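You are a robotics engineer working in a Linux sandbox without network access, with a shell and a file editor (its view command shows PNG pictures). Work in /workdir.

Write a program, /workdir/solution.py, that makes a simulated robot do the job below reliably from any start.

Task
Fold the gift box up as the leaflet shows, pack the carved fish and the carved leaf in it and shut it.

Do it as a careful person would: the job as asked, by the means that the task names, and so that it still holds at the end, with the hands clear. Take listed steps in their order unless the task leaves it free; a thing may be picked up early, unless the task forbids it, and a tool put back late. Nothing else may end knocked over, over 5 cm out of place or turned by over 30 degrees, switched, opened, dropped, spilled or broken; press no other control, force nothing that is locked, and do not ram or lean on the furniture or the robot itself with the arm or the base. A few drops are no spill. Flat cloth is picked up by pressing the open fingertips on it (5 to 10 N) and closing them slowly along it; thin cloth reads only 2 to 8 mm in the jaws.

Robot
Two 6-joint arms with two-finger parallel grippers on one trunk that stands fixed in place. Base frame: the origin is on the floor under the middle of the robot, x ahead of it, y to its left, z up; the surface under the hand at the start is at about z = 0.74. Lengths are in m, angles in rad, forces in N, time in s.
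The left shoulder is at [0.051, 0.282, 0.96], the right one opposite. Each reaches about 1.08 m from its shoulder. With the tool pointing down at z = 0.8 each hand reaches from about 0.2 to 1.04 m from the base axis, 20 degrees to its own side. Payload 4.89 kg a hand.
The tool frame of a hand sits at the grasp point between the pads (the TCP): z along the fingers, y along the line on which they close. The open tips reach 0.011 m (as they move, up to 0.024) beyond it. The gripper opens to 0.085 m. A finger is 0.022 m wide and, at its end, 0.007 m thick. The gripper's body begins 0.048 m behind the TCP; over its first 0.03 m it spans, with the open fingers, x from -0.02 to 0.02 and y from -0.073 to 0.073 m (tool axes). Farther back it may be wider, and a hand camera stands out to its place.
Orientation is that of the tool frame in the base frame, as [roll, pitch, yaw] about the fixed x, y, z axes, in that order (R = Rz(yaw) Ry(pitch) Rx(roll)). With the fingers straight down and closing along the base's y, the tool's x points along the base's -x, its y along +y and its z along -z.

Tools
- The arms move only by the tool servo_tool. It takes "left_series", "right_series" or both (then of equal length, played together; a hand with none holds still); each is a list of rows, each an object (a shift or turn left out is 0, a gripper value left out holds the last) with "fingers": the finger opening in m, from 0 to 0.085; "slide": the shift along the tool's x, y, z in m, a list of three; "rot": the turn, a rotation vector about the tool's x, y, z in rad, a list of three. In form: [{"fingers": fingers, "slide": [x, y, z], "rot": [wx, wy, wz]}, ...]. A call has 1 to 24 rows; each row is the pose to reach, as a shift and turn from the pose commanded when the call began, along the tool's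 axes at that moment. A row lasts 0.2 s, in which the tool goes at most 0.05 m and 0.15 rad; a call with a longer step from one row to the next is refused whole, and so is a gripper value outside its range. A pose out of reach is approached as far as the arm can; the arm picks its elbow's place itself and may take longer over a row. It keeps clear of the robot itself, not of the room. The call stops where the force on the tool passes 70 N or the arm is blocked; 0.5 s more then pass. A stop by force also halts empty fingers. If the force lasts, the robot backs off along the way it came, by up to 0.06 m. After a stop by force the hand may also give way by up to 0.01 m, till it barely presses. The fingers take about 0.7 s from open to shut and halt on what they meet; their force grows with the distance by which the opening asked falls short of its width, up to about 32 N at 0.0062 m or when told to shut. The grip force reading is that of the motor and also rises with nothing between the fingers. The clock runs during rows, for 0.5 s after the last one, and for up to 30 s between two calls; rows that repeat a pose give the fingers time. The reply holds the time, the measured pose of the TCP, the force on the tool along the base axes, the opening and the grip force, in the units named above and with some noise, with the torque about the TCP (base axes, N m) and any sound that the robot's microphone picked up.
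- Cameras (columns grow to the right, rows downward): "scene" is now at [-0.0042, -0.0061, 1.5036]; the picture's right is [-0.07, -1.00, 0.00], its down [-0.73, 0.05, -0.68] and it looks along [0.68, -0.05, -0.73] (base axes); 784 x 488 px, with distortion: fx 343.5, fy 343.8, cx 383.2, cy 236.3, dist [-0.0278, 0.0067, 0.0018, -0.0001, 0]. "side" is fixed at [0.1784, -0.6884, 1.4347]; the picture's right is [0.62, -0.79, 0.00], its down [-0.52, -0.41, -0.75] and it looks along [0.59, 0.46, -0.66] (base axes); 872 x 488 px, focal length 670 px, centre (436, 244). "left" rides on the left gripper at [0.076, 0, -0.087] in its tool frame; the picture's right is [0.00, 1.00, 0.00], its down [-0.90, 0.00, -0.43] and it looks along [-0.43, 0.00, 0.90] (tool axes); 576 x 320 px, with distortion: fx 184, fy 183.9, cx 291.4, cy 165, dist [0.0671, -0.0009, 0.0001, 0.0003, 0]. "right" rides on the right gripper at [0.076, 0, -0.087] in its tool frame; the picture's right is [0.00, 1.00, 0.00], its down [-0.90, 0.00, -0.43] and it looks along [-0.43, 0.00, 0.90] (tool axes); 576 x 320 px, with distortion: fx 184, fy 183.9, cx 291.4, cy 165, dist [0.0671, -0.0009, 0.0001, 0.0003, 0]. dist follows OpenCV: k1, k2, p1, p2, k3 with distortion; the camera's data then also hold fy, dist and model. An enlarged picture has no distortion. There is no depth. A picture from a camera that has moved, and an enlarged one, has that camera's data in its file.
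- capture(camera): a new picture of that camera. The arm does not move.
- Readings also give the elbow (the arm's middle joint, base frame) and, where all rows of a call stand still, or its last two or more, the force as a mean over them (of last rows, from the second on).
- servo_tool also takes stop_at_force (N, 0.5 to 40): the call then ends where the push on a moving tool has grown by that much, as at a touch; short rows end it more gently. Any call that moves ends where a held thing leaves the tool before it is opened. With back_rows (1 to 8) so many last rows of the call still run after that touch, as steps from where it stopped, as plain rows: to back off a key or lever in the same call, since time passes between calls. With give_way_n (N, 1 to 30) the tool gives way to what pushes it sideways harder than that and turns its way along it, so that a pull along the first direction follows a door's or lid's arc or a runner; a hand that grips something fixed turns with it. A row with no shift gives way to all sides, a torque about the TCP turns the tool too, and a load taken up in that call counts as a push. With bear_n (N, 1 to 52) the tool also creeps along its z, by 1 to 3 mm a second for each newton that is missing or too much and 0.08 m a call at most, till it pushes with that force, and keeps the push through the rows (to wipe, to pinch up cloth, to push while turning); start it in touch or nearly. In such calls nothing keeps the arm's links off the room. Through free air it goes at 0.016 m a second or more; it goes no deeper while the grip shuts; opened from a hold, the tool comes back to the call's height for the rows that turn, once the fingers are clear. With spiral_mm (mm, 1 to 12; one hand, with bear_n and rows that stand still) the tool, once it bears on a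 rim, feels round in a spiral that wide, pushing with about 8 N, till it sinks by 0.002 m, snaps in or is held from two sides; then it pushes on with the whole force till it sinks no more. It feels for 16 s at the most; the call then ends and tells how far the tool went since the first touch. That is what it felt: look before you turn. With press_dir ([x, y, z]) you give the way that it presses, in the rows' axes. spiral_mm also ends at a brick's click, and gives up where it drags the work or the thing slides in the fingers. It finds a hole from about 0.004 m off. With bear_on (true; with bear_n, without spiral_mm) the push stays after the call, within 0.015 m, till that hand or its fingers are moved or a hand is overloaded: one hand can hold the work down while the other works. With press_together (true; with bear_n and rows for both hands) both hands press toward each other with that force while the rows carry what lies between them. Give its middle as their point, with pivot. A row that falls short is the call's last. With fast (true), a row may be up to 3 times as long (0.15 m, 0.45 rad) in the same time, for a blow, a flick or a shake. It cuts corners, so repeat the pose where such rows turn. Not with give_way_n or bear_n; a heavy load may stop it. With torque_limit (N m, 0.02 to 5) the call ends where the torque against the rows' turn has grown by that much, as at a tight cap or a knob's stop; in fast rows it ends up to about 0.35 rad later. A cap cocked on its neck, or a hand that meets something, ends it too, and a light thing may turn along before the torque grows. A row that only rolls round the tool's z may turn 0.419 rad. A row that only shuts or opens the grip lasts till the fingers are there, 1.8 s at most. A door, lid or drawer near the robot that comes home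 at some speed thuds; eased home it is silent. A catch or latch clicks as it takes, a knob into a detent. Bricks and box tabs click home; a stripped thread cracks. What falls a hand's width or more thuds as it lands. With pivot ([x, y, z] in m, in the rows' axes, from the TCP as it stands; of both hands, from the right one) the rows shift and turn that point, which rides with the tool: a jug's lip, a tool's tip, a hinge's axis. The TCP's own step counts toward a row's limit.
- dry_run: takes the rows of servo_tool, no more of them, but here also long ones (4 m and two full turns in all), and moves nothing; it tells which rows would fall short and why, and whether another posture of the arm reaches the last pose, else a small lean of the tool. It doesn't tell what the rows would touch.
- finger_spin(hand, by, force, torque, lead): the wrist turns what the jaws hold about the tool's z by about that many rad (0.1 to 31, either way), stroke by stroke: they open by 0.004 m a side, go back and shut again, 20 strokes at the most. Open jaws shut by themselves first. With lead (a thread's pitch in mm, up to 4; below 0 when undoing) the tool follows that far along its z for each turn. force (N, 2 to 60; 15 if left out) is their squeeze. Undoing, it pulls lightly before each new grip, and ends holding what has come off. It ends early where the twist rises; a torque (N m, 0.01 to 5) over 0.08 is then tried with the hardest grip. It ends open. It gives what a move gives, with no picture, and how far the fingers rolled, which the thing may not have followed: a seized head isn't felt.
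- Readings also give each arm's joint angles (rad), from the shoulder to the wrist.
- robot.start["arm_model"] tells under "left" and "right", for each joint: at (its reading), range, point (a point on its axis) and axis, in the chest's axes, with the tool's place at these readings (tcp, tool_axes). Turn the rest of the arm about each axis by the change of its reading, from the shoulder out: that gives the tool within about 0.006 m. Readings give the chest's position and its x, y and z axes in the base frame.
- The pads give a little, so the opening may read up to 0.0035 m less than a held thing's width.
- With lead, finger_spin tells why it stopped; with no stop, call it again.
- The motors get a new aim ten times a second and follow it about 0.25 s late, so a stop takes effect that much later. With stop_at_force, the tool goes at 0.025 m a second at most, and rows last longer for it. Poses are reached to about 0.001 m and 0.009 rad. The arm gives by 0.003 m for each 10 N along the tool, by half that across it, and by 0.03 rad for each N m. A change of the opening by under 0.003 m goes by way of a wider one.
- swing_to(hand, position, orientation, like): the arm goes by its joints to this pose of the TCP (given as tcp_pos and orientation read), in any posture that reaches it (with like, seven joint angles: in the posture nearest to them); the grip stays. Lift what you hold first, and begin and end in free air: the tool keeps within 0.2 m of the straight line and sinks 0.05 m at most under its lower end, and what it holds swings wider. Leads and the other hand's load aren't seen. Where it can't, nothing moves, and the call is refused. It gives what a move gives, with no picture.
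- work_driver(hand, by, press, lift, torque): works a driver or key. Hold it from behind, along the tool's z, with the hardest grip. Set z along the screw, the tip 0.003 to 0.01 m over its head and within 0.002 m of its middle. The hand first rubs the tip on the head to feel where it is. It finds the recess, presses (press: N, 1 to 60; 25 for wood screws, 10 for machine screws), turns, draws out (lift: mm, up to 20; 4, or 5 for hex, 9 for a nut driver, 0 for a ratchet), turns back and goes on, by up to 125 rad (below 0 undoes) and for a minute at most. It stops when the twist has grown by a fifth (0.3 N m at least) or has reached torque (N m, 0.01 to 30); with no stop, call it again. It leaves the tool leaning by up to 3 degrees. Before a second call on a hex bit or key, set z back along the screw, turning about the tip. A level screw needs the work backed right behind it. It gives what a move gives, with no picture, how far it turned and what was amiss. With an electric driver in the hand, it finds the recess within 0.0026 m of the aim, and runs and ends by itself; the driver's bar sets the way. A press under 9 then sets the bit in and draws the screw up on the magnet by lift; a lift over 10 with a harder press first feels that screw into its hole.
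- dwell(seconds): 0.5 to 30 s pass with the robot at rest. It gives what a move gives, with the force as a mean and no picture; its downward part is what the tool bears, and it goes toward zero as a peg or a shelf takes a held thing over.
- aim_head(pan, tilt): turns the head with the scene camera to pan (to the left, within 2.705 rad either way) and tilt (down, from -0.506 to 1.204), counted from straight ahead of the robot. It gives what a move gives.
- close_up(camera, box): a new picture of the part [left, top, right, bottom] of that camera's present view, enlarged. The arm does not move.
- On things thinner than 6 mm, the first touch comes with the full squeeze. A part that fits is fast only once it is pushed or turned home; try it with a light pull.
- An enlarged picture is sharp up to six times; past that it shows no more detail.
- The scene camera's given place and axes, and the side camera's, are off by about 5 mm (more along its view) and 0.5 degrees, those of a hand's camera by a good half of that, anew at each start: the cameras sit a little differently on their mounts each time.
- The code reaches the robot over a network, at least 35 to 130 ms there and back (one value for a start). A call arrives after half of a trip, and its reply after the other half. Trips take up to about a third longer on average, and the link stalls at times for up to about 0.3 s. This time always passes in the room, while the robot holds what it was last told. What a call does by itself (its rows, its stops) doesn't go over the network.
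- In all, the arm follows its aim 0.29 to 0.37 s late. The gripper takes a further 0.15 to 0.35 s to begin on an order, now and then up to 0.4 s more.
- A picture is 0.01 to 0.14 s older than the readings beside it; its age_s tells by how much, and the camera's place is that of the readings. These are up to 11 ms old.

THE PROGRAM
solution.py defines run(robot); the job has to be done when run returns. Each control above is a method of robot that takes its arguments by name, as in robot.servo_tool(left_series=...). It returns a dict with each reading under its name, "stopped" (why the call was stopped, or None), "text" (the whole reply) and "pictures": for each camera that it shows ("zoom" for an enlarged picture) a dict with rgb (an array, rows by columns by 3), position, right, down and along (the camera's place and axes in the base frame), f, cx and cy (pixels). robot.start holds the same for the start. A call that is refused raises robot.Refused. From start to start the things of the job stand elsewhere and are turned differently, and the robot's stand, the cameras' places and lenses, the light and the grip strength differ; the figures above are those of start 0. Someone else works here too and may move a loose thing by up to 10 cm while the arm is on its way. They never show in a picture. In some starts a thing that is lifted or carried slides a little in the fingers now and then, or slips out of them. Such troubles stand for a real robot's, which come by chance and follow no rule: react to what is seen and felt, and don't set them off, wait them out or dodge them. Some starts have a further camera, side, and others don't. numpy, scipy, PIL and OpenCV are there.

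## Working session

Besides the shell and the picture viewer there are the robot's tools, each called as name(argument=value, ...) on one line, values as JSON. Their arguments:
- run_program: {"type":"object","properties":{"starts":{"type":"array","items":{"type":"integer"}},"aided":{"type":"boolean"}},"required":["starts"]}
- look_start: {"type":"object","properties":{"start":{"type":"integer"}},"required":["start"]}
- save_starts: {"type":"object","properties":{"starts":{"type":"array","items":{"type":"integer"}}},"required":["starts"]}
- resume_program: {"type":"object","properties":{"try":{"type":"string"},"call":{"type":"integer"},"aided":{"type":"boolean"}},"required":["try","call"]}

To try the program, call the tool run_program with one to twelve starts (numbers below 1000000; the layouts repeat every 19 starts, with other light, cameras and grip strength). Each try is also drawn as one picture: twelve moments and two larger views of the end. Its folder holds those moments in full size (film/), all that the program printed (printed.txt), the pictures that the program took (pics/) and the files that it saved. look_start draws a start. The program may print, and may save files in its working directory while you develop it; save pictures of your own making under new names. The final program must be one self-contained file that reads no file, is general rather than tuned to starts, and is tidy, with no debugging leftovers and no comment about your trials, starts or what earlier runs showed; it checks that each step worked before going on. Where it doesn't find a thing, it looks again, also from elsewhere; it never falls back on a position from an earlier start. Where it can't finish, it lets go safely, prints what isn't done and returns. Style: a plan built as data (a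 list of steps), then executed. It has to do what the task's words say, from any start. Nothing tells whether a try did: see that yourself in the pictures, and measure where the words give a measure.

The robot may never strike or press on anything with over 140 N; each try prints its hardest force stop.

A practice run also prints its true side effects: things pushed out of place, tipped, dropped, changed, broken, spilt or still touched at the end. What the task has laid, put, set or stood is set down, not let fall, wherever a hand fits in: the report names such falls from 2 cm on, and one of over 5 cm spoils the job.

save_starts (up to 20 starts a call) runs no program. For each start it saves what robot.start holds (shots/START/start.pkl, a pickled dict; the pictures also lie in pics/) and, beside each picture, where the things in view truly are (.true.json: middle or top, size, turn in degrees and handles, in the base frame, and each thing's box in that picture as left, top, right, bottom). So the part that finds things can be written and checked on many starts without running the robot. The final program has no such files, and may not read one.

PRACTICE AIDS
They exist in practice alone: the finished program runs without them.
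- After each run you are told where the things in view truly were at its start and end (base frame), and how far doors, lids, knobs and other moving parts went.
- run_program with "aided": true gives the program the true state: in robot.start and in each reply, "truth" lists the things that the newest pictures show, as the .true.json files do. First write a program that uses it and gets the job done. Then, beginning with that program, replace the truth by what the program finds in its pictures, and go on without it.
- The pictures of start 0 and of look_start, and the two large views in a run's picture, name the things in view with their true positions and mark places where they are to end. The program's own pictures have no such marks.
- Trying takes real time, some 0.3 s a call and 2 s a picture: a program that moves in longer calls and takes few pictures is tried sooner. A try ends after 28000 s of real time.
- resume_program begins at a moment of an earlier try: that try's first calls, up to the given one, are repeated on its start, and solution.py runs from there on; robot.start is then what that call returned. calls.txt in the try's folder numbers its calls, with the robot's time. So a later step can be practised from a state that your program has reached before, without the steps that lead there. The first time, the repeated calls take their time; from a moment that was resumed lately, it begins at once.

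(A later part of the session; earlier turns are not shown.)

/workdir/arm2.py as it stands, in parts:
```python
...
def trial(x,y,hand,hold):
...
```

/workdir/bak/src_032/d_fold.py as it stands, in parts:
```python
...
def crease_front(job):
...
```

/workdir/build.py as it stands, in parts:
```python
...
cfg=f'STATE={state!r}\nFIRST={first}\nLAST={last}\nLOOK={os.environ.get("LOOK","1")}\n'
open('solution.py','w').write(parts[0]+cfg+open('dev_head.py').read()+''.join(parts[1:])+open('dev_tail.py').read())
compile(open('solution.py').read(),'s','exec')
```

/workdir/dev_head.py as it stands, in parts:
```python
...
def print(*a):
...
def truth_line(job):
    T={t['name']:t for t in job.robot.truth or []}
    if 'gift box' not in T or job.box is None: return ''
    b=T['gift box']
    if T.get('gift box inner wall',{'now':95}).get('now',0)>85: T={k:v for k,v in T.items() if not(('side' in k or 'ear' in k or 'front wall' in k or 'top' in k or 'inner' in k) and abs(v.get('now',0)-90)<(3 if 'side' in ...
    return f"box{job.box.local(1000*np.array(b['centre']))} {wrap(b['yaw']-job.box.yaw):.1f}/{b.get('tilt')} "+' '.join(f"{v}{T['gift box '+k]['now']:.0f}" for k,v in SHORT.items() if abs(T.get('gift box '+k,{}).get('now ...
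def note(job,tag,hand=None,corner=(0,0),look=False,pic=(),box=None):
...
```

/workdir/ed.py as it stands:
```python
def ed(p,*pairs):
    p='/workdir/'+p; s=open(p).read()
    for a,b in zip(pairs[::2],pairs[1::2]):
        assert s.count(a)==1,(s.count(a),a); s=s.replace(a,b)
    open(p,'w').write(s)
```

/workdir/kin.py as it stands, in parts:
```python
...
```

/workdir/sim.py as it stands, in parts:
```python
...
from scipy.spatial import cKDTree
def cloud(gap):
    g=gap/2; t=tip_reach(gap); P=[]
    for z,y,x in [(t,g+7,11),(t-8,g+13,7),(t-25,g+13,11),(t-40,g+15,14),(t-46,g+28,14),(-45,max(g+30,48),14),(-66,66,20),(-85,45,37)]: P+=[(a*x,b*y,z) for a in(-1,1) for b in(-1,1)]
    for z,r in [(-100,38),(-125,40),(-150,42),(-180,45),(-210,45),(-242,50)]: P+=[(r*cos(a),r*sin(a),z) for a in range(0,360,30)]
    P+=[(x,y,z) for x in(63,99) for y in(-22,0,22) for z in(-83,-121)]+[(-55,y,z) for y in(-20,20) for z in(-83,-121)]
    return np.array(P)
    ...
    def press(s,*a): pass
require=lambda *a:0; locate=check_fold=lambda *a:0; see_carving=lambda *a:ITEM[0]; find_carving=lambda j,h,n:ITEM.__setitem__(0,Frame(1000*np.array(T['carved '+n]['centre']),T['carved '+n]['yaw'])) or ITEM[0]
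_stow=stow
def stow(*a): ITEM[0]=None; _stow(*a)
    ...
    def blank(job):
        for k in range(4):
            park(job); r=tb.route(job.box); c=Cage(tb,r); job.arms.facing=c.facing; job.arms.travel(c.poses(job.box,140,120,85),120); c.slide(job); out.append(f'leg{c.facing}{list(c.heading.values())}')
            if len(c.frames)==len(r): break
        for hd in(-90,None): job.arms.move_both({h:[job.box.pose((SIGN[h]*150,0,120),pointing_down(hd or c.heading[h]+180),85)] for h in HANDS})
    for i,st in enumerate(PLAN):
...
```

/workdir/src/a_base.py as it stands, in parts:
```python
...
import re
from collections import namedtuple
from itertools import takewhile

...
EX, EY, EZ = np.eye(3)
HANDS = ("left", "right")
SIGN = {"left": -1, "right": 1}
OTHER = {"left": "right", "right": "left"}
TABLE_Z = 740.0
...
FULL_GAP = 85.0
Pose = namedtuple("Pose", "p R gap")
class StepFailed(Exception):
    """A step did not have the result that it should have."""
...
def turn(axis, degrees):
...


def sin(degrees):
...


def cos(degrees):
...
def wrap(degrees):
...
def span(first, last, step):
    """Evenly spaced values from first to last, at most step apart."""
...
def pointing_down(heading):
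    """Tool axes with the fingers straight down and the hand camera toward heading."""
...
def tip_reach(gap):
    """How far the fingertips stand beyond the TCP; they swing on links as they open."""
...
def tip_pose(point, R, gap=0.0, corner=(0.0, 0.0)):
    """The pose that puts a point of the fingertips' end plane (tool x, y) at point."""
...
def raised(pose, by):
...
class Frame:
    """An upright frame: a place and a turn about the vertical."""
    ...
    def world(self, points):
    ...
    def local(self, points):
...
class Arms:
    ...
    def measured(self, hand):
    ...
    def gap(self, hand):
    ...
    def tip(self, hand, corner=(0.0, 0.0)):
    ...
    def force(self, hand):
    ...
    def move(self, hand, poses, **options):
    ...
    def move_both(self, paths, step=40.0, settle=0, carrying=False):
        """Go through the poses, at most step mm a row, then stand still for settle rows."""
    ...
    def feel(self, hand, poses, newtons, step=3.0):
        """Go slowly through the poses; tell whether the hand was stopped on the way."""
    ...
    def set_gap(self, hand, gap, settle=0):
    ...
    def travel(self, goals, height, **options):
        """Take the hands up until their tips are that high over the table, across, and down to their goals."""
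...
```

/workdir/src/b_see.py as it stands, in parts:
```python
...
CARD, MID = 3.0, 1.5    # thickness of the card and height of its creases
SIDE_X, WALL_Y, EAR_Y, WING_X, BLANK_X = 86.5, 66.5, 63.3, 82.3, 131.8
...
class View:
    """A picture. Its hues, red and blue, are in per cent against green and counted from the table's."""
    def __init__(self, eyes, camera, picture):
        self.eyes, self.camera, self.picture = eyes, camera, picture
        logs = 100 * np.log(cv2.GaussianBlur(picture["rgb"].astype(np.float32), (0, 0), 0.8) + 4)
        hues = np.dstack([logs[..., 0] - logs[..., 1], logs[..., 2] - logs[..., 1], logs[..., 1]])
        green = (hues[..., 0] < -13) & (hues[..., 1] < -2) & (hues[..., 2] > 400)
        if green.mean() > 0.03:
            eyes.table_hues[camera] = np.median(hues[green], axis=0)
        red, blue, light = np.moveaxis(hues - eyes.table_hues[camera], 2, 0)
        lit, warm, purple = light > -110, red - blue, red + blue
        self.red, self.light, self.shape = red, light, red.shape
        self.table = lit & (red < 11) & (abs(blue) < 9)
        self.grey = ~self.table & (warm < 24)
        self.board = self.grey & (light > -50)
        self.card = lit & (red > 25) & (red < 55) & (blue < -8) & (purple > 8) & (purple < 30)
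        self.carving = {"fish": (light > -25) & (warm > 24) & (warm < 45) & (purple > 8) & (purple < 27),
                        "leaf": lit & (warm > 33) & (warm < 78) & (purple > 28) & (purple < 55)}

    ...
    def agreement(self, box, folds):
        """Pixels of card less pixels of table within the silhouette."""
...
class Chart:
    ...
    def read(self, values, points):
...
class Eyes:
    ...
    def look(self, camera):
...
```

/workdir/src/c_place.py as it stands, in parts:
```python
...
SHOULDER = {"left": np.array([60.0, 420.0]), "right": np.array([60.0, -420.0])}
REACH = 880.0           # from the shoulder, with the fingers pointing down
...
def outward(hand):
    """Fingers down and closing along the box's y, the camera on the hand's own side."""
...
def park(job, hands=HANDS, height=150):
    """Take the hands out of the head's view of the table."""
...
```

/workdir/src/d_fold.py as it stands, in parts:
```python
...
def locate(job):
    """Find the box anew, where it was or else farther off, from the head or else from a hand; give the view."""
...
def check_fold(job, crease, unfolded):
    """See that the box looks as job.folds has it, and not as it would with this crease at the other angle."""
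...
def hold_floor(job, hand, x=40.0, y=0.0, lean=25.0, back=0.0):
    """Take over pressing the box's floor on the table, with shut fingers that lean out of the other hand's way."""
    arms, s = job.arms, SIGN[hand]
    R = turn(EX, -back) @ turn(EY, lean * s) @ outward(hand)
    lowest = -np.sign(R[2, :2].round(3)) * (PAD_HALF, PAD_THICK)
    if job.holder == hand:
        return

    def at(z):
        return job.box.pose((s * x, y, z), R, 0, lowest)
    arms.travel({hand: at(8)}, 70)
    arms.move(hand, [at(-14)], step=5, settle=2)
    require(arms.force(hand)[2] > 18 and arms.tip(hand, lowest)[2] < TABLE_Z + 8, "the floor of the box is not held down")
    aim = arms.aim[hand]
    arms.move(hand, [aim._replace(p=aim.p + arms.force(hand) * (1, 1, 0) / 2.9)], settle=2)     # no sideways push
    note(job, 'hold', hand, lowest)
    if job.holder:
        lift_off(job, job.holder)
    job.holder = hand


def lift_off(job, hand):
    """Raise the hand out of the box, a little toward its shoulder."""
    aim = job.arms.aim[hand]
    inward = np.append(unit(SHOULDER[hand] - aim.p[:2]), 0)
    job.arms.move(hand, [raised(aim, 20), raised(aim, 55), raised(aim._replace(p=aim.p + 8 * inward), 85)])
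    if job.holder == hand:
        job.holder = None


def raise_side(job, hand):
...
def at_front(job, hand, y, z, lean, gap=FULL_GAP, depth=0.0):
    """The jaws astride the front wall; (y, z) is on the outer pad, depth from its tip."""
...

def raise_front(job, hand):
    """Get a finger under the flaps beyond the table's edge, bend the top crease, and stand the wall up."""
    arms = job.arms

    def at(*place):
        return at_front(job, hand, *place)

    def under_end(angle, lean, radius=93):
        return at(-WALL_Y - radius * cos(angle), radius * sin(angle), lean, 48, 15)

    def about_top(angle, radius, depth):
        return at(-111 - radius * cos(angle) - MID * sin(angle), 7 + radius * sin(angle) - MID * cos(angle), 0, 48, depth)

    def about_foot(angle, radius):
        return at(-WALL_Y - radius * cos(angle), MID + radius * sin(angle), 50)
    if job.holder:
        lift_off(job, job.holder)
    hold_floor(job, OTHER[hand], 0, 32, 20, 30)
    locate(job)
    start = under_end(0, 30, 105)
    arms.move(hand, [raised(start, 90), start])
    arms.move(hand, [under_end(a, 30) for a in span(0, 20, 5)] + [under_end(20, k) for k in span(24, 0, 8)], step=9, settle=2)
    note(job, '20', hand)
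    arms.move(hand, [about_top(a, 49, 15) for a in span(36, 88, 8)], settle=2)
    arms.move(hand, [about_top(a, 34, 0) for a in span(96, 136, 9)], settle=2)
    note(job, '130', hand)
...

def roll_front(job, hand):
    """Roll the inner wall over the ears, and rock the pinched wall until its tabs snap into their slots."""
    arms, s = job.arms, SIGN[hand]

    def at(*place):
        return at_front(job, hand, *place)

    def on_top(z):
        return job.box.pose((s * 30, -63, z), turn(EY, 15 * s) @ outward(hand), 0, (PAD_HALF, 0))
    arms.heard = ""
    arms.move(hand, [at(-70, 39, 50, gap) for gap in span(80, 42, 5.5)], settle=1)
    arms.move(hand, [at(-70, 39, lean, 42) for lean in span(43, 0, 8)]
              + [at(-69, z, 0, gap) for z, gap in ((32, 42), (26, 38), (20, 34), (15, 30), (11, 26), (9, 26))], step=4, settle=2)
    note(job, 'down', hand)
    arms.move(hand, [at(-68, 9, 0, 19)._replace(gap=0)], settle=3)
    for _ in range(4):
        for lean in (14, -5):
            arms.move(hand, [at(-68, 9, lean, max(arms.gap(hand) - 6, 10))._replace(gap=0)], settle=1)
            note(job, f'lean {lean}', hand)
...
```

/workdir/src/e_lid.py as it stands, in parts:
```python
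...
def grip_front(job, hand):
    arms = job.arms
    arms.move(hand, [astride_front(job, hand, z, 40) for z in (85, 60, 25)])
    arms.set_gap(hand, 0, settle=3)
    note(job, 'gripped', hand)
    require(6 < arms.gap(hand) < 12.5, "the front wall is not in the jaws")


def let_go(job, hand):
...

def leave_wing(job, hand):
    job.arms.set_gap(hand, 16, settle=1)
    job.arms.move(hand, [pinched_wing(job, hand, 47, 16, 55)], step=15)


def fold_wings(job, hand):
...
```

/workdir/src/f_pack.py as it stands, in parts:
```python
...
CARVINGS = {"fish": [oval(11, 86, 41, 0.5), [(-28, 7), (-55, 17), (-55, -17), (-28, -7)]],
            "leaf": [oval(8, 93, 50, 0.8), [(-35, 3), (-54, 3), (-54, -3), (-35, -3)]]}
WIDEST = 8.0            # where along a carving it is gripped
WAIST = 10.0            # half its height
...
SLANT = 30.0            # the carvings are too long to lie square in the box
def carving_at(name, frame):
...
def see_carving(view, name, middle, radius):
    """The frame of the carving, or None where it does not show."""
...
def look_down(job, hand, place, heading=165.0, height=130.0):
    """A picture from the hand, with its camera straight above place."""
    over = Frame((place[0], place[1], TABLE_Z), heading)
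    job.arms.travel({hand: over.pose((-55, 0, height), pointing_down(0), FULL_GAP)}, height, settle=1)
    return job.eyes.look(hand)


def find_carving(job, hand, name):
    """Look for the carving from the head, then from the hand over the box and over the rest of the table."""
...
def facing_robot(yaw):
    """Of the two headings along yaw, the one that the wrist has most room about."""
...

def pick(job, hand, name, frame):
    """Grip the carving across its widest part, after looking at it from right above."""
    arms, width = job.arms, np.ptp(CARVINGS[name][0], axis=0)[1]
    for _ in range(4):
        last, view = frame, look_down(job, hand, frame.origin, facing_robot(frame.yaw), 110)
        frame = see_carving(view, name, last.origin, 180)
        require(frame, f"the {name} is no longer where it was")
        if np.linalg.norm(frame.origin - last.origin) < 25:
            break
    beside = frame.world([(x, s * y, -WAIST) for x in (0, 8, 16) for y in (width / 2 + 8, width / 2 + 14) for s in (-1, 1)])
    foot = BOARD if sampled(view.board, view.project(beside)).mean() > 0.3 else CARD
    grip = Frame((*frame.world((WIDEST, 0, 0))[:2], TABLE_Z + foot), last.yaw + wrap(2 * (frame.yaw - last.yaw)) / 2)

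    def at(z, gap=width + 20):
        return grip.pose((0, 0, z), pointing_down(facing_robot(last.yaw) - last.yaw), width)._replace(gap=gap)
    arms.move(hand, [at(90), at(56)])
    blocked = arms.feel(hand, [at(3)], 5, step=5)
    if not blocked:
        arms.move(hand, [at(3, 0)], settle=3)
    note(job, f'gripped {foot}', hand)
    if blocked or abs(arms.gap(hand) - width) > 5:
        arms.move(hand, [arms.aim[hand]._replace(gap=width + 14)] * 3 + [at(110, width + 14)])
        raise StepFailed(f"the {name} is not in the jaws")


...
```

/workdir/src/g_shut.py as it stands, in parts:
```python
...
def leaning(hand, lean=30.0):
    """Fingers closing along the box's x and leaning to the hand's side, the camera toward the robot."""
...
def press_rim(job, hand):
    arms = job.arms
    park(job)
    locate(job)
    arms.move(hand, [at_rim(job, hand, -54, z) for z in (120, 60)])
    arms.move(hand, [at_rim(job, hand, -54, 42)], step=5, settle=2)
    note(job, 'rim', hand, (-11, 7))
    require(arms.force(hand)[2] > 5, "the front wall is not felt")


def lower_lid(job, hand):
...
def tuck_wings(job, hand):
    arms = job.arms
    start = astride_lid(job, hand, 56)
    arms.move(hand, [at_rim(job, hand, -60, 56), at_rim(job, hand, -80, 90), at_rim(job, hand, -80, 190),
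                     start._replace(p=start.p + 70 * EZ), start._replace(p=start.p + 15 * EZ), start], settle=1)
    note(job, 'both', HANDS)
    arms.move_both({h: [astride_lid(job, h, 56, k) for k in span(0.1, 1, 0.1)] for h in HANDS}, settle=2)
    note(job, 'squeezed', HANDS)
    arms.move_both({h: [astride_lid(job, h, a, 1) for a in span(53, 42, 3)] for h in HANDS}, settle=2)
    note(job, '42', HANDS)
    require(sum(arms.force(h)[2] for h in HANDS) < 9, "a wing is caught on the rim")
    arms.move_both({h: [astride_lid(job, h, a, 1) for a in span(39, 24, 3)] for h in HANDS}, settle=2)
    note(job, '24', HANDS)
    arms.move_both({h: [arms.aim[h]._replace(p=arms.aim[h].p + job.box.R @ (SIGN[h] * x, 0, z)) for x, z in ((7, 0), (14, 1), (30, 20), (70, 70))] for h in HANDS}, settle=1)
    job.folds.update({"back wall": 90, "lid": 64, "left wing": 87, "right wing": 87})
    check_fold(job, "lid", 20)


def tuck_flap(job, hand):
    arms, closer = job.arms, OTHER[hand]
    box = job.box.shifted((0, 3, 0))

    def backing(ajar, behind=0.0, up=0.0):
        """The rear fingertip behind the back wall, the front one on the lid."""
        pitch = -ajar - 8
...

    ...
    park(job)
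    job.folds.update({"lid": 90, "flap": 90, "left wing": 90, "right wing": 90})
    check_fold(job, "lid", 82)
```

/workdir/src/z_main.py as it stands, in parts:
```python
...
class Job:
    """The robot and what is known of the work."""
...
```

```bash
cd /workdir && python - <<'EOF'
from ed import ed
s=open('sim.py').read()
a=s.index('def cloud'); b=s.index('class A')
s=s[:a]+'''import functools
@functools.lru_cache(None)
def _cloud(gap):
    g=gap/2; t=tip_reach(gap); P=[]
    prof=np.array([(t,g+7,11),(t-7,g+7,11),(t-8,g+13,11),(t-25,g+13,11),(t-38,g+15,11),(t-39,g+16,14),(t-45,g+28,14),(-44,max(g+28,44),14),(-48,max(g+28,48),20),(-66,63,20),(-80,58,20),(-84,42,37),(-100,38,37)])
    for z in np.arange(t,-100,-4.):
        y,x=(np.interp(-z,-prof[:,0],prof[:,i]) for i in(1,2))
        P+=[(a*x,c,z) for a in(-1,1) for c in span(-y,y,5) if abs(c)>=g-1 or z<-48]+[(a,c*y,z) for a in span(-x,x,5) for c in(-1,1)]
    for z in range(-100,-243,-14): r=np.interp(-z,(100,242),(38,50)); P+=[(r*cos(a),r*sin(a),z) for a in range(0,360,15)]
    P+=[(x,y,z) for x in span(63,99,9) for y in span(-22,22,11) for z in span(-83,-121,10)]+[(-55,y,z) for y in(-20,0,20) for z in(-83,-102,-121)]
    return np.array(P)
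cloud=lambda gap:_cloud(round(gap))
'''+s[b:]
open('sim.py','w').write(s)
EOF
python - <<'EOF'
import sys; sys.argv=['x']
exec(open('/workdir/arm2.py').read().split("if __name__")[0])
for h in [(0,32,0,35),(0,32,20,30),(0,38,20,30),(0,42,20,30),(-5,42,20,30),(-5,44,20,28),(-5,48,20,25)]:
    x,y,lean,back=h
    E=np.array([(s*x,y,z) for s in(-1,1) for x in np.arange(34,85,2.) for y in (58,64.8) for z in np.arange(5,46,2.) if z<35+(x-34)*.53]+[(s*81,y,47) for s in(-1,1) for y in np.arange(-63,63,2.)])
    s=-1; R=turn(EX,-back)@turn(EY,lean*s)@outward('left'); lo=-np.sign(R[2,:2].round(3))*(11,7); p=tip_pose((s*x,y,0),R,0,lo)
    print(h,'ear clearance',cKDTree(E).query(p.p+cloud(0)@R.T)[0].min().round(1),[trial(*q,'right',h) for q in[(620,-190)]])
EOF
```

```text
(0, 32, 0, 35) ear clearance 20.0 [{'arm': (156, '793', 3, 3), 'hh': (20, '787'), 'hand-arm': (86, '793'), 'reach': (-54,)}]
(0, 32, 20, 30) ear clearance 13.7 [{'arm': (151, '793', 3, 3), 'hh': (11, '787'), 'hand-arm': (80, '793'), 'reach': (29,)}]
(0, 38, 20, 30) ear clearance 14.6 [{'arm': (157, '793', 3, 3), 'hh': (17, '787'), 'hand-arm': (85, '793'), 'reach': (24,)}]
(0, 42, 20, 30) ear clearance 15.4 [{'arm': (161, '793', 3, 3), 'hh': (20, '787'), 'hand-arm': (89, '793'), 'reach': (21,)}]
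(-5, 42, 20, 30) ear clearance 11.6 [{'arm': (159, '793', 3, 3), 'hh': (20, '787'), 'hand-arm': (88, '793'), 'reach': (18,)}]
(-5, 44, 20, 28) ear clearance 11.2 [{'arm': (157, '793', 3, 3), 'hh': (19, '787'), 'hand-arm': (86, '793'), 'reach': (23,)}]
(-5, 48, 20, 25) ear clearance 10.8 [{'arm': (155, '793', 3, 3), 'hh': (17, '787'), 'hand-arm': (85, '787'), 'reach': (31,)}]
```

```bash
cd /workdir && python - <<'EOF'
from ed import ed
ed('src/d_fold.py','hold_floor(job, OTHER[hand], 0, 32, 20, 30)','hold_floor(job, OTHER[hand], 0, 38, 20, 30)')
s=open('src/d_fold.py').read()
a=s.index('def raise_front'); b=s.index('def roll_front')
s=s[:a]+'''def crease_front(job, hand):
    """Get a finger under the flaps beyond the table's edge and bend them at the top of the wall."""
    arms = job.arms

    def under_end(angle, lean, radius=93):
        return at_front(job, hand, -WALL_Y - radius * cos(angle), radius * sin(angle), lean, 48, 15)

    def about_top(angle, radius, depth):
        y, z = -111 - radius * cos(angle) - MID * sin(angle), 7 + radius * sin(angle) - MID * cos(angle)
        return at_front(job, hand, y, z, 0, 48, depth)
    start = under_end(0, 30, 105)
    arms.travel({hand: start}, 100)
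    arms.move(hand, [under_end(a, 30) for a in span(0, 20, 5)] + [under_end(20, k) for k in span(24, 0, 8)], step=9, settle=2)
    note(job, '20', hand)
    arms.move(hand, [about_top(a, 49, 15) for a in span(36, 88, 8)], settle=2)
    arms.move(hand, [about_top(a, 34, 0) for a in span(96, 136, 9)], settle=2)
    note(job, '130', hand)
    require(np.linalg.norm(arms.force(hand)) > 1.5, "the inner wall is not felt")
    arms.move(hand, [at_front(job, hand, y, z, 0, 48) for y, z in ((-112, 42), (-125, 62))], step=20)
    job.folds["wall top"] = 57


def raise_front(job, hand):
    """Stand the front wall up against the ears, its top crease bent beforehand so that it will roll inward."""
    arms = job.arms

    def at(*place):
        return at_front(job, hand, *place)

    def about_foot(angle, radius):
        return at(-WALL_Y - radius * cos(angle), MID + radius * sin(angle), 50)
    if job.holder:
        lift_off(job, job.holder)
    hold_floor(job, OTHER[hand], 0, 38, 20, 30)
    locate(job)
    if "wall top" not in job.folds:
        crease_front(job, hand)
        arms.move(hand, [at(-125 - 30 * k, 62 - 17 * k, 35 * k) for k in span(0, 1, 0.2)])
    else:
        arms.travel({hand: at(-155, 45, 35)}, 130)
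    arms.move(hand, [at(-136, 8, 45), at(-123, -4, 50), about_foot(-7, 44)], step=25)
    note(job, 'under', hand)
    arms.move(hand, [about_foot(a, np.interp(a, (30, 80), (43, 39))) for a in span(0, 84, 8)], settle=2)
    note(job, '86', hand)
    require(np.linalg.norm(arms.force(hand)) > 1.2, "the front wall is not felt")
    job.folds["front wall"] = 45


'''+s[b:]
open('src/d_fold.py','w').write(s)
ed('src/d_fold.py','''    arms.heard = ""
''','')
ed('src/e_lid.py','''    require(6 < arms.gap(hand) < 12.5, "the front wall is not in the jaws")
''','''    require(6 < arms.gap(hand) < 12.5, "the front wall is not in the jaws")
    job.holder = hand
''','''    leave_wing(job, hand)
    let_go(job, other)
''','''    leave_wing(job, hand)
    let_go(job, other)
    park(job)
    check_fold(job, "back wall", 0)
''')
s=open('src/f_pack.py').read()
a=s.index('def pick')
s=s[:a]+'''def inspect(job, hand, name, frame):
    """The frame of the carving as the hand sees it from right above."""
    for _ in range(4):
        last, view = frame, look_down(job, hand, frame.origin, facing_robot(frame.yaw), 110)
        frame = see_carving(view, name, last.origin, 180)
        require(frame, f"the {name} is no longer where it was")
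        frame.heading = facing_robot(last.yaw) + wrap(2 * (frame.yaw - last.yaw)) / 2
        if np.linalg.norm(frame.origin - last.origin) < 25:
            return frame
    raise StepFailed(f"the {name} does not lie still")


def touch_down(job, hand, height):
    """Lower the hand until it touches, slowly once its tips are under that height; give their height."""
    arms = job.arms

    def at(z):
        return raised(arms.aim[hand], TABLE_Z + z - arms.tip(hand)[2])
    if not arms.feel(hand, [at(height)], 5, step=5):
        arms.feel(hand, [at(-2)], 3, step=1.5)
    return arms.tip(hand)[2] - TABLE_Z


def pick(job, hand, name, frame):
    """Grip the carving across its widest part, with the fingertips just above what it lies on."""
    arms, width = job.arms, np.ptp(CARVINGS[name][0], axis=0)[1]
    grip = Frame((*frame.world((WIDEST, 0, 0))[:2], TABLE_Z), frame.heading)
    arms.move(hand, [grip.pose((0, 0, z), pointing_down(0), width + 16) for z in (90, 56)], settle=1)
    height = touch_down(job, hand, 16)
    arms.move(hand, [raised(arms.aim[hand], 6)])
    arms.set_gap(hand, 0, settle=3)
    note(job, f'gripped {height:.1f}', hand)
    if abs(arms.gap(hand) - width) > 5:
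        arms.set_gap(hand, width + 12, settle=2)
        lift_off(job, hand)
        raise StepFailed(f"the {name} is not in the jaws")


def stow(job, hand, name, x):
    """Carry the carving in over the side, see how it lies in the jaws, and set it down on the floor of the box."""
    arms, width, picked = job.arms, job.arms.gap(hand), job.arms.aim[hand]

    def over(across):
        return job.box.pose((across, -4, 68), pointing_down(-90 - SLANT), width)._replace(gap=0)
    beside = over(np.clip(job.box.local(picked.p)[0], -200, 200))
    way = [raised(picked, beside.p[2] - picked.p[2]), beside, over(x - 5)]
    arms.move(hand, way, step=30, settle=1, carrying=True)
    locate(job)
    held = see_carving(job.eyes.look(hand), name, arms.tip(hand) + (0, 0, WAIST - 3), 100)
    above = over(x - 5)
    if held:
        twist = wrap(2 * (job.box.yaw + 90 - SLANT - held.yaw)) / 2
        placed = Frame(job.box.world((x, 0, held.origin[2] - TABLE_Z)), held.yaw + twist)
        reach = job.box.local(np.concatenate(carving_at(name, placed)))[:, 1]
        origin = placed.origin + (3.5 - (reach.min() + reach.max()) / 2) * job.box.R[:, 1]
        above = Pose(origin + turn(EZ, twist) @ (way[-1].p - held.origin), turn(EZ, twist) @ way[-1].R, 0)
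    note(job, f'carried {(above.p - way[-1].p) @ job.box.R}', hand)
    arms.move(hand, [above], step=15, settle=1, carrying=True)
    height = touch_down(job, hand, 14)
    note(job, 'down', hand)
    blocked = height > 22 and arms.gap(hand) > width - 10
    if blocked:
        arms.move(hand, [above] + way[::-1], step=30, settle=1, carrying=True)
        touch_down(job, hand, 24)
    arms.set_gap(hand, width + 9, settle=2)
    lift_off(job, hand)
    require(not blocked, f"the {name} does not go into the box")


def is_packed(job, name, frame, x):
    outline = job.box.local(np.concatenate(carving_at(name, frame)))
    note(job, f'packed? {outline.min(axis=0)} {outline.max(axis=0)}')
    return (abs(outline[:, 0]).max() < 83 and -57 < outline[:, 1].min() and outline[:, 1].max() < 64
            and abs(job.box.local(frame.origin)[0] - x) < 12)


def pack(job, hand, name, x):
    park(job)
    locate(job)
    frame = inspect(job, hand, name, find_carving(job, hand, name))
    if not is_packed(job, name, frame, x):
        pick(job, hand, name, frame)
        stow(job, hand, name, x)
        frame = inspect(job, hand, name, Frame(job.box.world((x, 0, CARD + WAIST)), job.box.yaw + 90 - SLANT))
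        require(is_packed(job, name, frame, x), f"the {name} does not lie in its place in the box")


'''
open('src/f_pack.py','w').write(s)
ed('src/g_shut.py','''    require(arms.force(hand)[2] > 5, "the front wall is not felt")
''','''    require(arms.force(hand)[2] > 5, "the front wall is not felt")
    job.holder = hand
''','''    note(job, 'both', HANDS)
''','''    job.holder = None
    note(job, 'both', HANDS)
''','''    check_fold(job, "lid", 82)
''','''    check_shut(job, hand)


def check_shut(job, hand):
    """No wing may stand out as seen from the head, nor the lid stand up as seen from the side."""
    for side in HANDS:
        check_fold(job, side + " wing", 43)
    job.arms.travel({hand: job.box.pose((SIGN[hand] * 150, 30, 125), leaning(hand, 50), FULL_GAP)}, 150, settle=1)
    view = job.eyes.look(hand)
    park(job, [hand])
    scores = {ajar: view.agreement(job.box, {**job.folds, "lid": 90 - ajar}) - 15 * ajar for ajar in (0, 2, 4, 6, 9, 12)}
    note(job, f'ajar {scores}')
    require(max(scores, key=scores.get) < 5, "the lid stands ajar")
''')
s=open('src/z_main.py').read()
a=s.index('Step = ')
s=s[:a]+'''# A step that follows on begins from the hold in which the step before it ends.
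Step = namedtuple("Step", "name action arguments tries follows_on", defaults=(3, False))

PLAN = [
    Step("bring the blank to the table's edge", bring_blank, ()),
    Step("raise the right side", raise_side, ("right",)),
    Step("raise the left side", raise_side, ("left",)),
    Step("fold the left back ear in", fold_ear, ("left", "back")),
    Step("fold the left front ear in", fold_ear, ("left", "front")),
    Step("fold the right back ear in", fold_ear, ("right", "back")),
    Step("fold the right front ear in", fold_ear, ("right", "front")),
    Step("raise the front wall", raise_front, ("right",)),
    Step("roll the front wall over and lock its tabs", roll_front, ("right",), follows_on=True),
    Step("raise the back wall", raise_back, ("left",)),
    Step("fold the lid's flap in", fold_flap, ("right",), follows_on=True),
    Step("fold the lid's wings in", fold_wings, ("right",), follows_on=True),
    Step("pack the fish", pack, ("left", "fish", 37), tries=8),
    Step("pack the leaf", pack, ("left", "leaf", -37), tries=8),
    Step("hold the tray", press_rim, ("left",)),
    Step("lower the lid", lower_lid, ("right",), follows_on=True),
    Step("tuck the wings in", tuck_wings, ("left",), follows_on=True),
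    Step("tuck the flap in and shut the lid", tuck_flap, ("left",)),
]


def stand_clear(job):
    """Let go of everything, the holding hand last, and take the hands out of the way."""
    arms = job.arms
    for hand in sorted(HANDS, key=lambda hand: hand == job.holder):
        with suppress(StepFailed, job.robot.Refused):
            if arms.gap(hand) > arms.aim[hand].gap + 30:        # a carving is in the jaws
                touch_down(job, hand, 24)
            if arms.gap(hand) > arms.aim[hand].gap + 1:
                arms.set_gap(hand, arms.gap(hand) + 12, settle=2)
            pose = arms.measured(hand)
            arms.move(hand, [pose._replace(p=pose.p - 70 * pose.R[:, 2])], step=15)
        with suppress(StepFailed, job.robot.Refused):
            park(job, [hand])
    job.holder = None


def carry_out(job, plan):
    index, failures = 0, Counter()
    while index < len(plan):
        step = plan[index]
        try:
            step.action(job, *step.arguments)
            index += 1
        except (StepFailed, job.robot.Refused) as trouble:
            print(f"Could not {step.name}: {trouble}.")
            stand_clear(job)
            failures[index] += 1
            if failures[index] == step.tries:
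                print("Not done: " + "; ".join(left.name for left in plan[index:]) + ".")
                return
            while index and plan[index].follows_on:
                index -= 1
    print("The box is folded, packed and shut.")


def run(robot):
    carry_out(Job(robot), PLAN)
'''
open('src/z_main.py','w').write(s)
ed('src/a_base.py','from collections import namedtuple\n','from collections import Counter, namedtuple\nfrom contextlib import suppress\n')
ed('src/b_see.py','''        self.board = self.grey & (light > -50)
''','')
ed('src/d_fold.py','''    if job.holder == hand:
        return

    def at(z):
        return job.box.pose((s * x, y, z), R, 0, lowest)
''','''
    def at(z):
        return job.box.pose((s * x, y, z), R, 0, lowest)
    if job.holder == hand:
        return
    if not job.holder:
        locate(job)
''')
ed('dev_head.py','''    return f"box{''','''    items=' '.join(f"{n}{job.box.local(1000*np.array(T['carved '+n]['centre'])).round()}" for n in('fish','leaf') if 'carved '+n in T and 'flap' in job.folds)
    return items+f" box{''')
ed('sim.py','''require=lambda *a:0;''','''def touch_down(j,h,z): j.arms.move(h,[raised(j.arms.aim[h],740+12+22-j.arms.aim[h].p[2])]); return 6
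View.agreement=lambda *a:0
require=lambda *a:0;''')
EOF
time python sim.py
```

```text
Traceback (most recent call last):
  File "/workdir/sim.py", line 47, in <module>
    J.arms.log=[]; (blank if i==0 else st.action)(J,*st.arguments); W={}
                   ~~~~~~~~~~~~~~~~~~~~~~~~~~~~~~^^^^^^^^^^^^^^^^^
  File "<string>", line 1081, in pack
  File "<string>", line 1004, in inspect
AttributeError: 'NoneType' object has no attribute 'yaw'

real	0m8.871s
user	0m8.987s
sys	0m0.312s
```

```bash
cd /workdir && python - <<'EOF'
from ed import ed
ed('src/f_pack.py','''        frame.heading = facing_robot(last.yaw) + wrap(2 * (frame.yaw - last.yaw)) / 2
''','','frame.heading)','facing_robot(frame.yaw))')
ed('sim.py','_stow=stow','inspect=lambda j,h,n,f:(look_down(j,h,f.origin,facing_robot(f.yaw),110),f)[1]\n_stow=stow')
EOF
(python sim.py 0 1 2 3 4 5 6 7 8 > /tmp/a.txt 2>&1 &  python sim.py 9 10 11 12 13 14 15 16 17 18 > /tmp/b.txt 2>&1; wait); cat /tmp/a.txt /tmp/b.txt | sed -E 's/np\.(int|float)64//g' | cut -c1-330
```

```text
0 [572. -90.] -90 leg-1[(0), (360)] leg1[(360), (0)] 1:rq6=5@raise_side:704 17:arm=124@tuck_flap:1181
1 [ 620. -100.] -90 leg1[(180), (180)] 0:rreach=8@blank:43 17:arm=122@tuck_flap:1181
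2 [ 624. -180.] -90 leg1[(180), (0)] 1:lq6=0@hold_floor:673,rq6=5@raise_side:704 12:lreach=11@look_down:976 13:lreach=3@park:526 17:arm=117@tuck_flap:1181
3 [ 572. -210.] -90 leg1[(180), (0)] 1:rq6=8@raise_side:704 17:arm=116@tuck_flap:1181
4 [ 524. -150.] -90 leg1[(180), (0)] 1:rq6=2@raise_side:704 17:arm=120@tuck_flap:1181
5 [ 620. -110.] -90 leg1[(180), (0)] 1:lq6=5@hold_floor:673,rq6=3@raise_side:704 17:arm=121@tuck_flap:1181
6 [ 620. -190.] -90 leg1[(180), (0)] 1:rq6=6@raise_side:704 12:lreach=6@look_down:976 13:lreach=-2@park:526 17:arm=117@tuck_flap:1181
7 [523. -31.] -90 leg1[(180), (0)] 1:lq6=7@hold_floor:673,rq6=4@raise_side:704
8 [ 620. -140.] -90 leg1[(180), (0)] 1:lq6=2@hold_floor:673,rq6=0@raise_side:704 17:arm=119@tuck_flap:1181
9 [624. -90.] -90 leg1[(180), (0)] 1:lq6=6@hold_floor:673,rq6=5@raise_side:704 17:arm=123@tuck_flap:1181
10 [572. -60.] -90 leg1[(180), (0)] 1:lq6=7@hold_floor:673,rq6=8@raise_side:704
11 [ 568. -240.] -90 leg1[(180), (0)] 1:rq6=4@raise_side:704 12:lreach=1@look_down:976 13:lreach=-7@park:526 17:arm=115@tuck_flap:1181
12 [620. -30.] -90 leg-1[(0), (360)] leg1[(360), (0)] 1:rq6=6@raise_side:704
13 [ 522. -161.] -95 leg1[(180), (0)] 1:rq6=2@raise_side:704 15:rtall=20@lower_lid:1130 17:arm=123@tuck_flap:1181
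14 [576. -80.] -90 leg1[(180), (0)] 1:rq6=6@raise_side:704 17:arm=124@tuck_flap:1181
15 [ 620. -120.] -90 leg1[(180), (0)] 0:rtall=-23@blank:43 1:rq6=2@raise_side:704 17:arm=121@tuck_flap:1181
16 [ 620. -160.] -90 leg1[(180), (0)] 1:rq6=2@raise_side:704 17:arm=118@tuck_flap:1181
17 [524. -30.] -90 leg-1[(0), (360)] leg1[(360), (0)] 1:rq6=4@raise_side:704
18 [621. -31.] -91 leg1[(180), (0)] 0:llow=5@slide:591 1:rq6=5@raise_side:704
```

```bash
cd /workdir && python - <<'EOF'
from ed import ed
ed('src/f_pack.py','''    """A picture from the hand, with its camera straight above place."""
    over = Frame((place[0], place[1], TABLE_Z), heading)
    job.arms.travel({hand: over.pose((-55, 0, height), pointing_down(0), FULL_GAP)}, height, settle=1)
''','''    """A picture from the hand, with its camera straight above place or as nearly as the arm reaches."""
    offset = place[:2] - 55 * np.array([cos(heading), sin(heading)]) - SHOULDER[hand]
    x, y = SHOULDER[hand] + offset * min(1, REACH / np.linalg.norm(offset))
    job.arms.travel({hand: tip_pose((x, y, TABLE_Z + height), pointing_down(heading), FULL_GAP)}, min(height, 85), settle=1)
''')
ed('sim.py','for hd in(-90,None): job.arms.move_both({h:[job.box.pose((SIGN[h]*150,0,120),pointing_down(hd or c.heading[h]+180),85)] for h in HANDS})','for sw in(0,65): job.arms.move_both({h:[job.box.pose((SIGN[h]*150,0,120),pointing_down(-90-sw*cos(c.heading[h])),85)] for h in HANDS})')
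EOF
(python sim.py 0 2 6 > /tmp/a.txt 2>&1 &  python sim.py 11 15 1 > /tmp/b.txt 2>&1; wait); cat /tmp/a.txt /tmp/b.txt | sed -E 's/np\.(int|float)64//g' | cut -c1-330; python build.py dev
```

```text
0 [572. -90.] -90 leg-1[(0), (360)] leg1[(360), (0)] 17:arm=124@tuck_flap:1182
2 [ 624. -180.] -90 leg1[(180), (0)] 17:arm=117@tuck_flap:1182
6 [ 620. -190.] -90 leg1[(180), (0)] 17:arm=117@tuck_flap:1182
11 [ 568. -240.] -90 leg1[(180), (0)] 17:arm=115@tuck_flap:1182
15 [ 620. -120.] -90 leg1[(180), (0)] 0:rtall=-23@blank:43 17:arm=121@tuck_flap:1182
1 [ 620. -100.] -90 leg1[(180), (180)] 0:rreach=8@blank:43 17:arm=122@tuck_flap:1182
```

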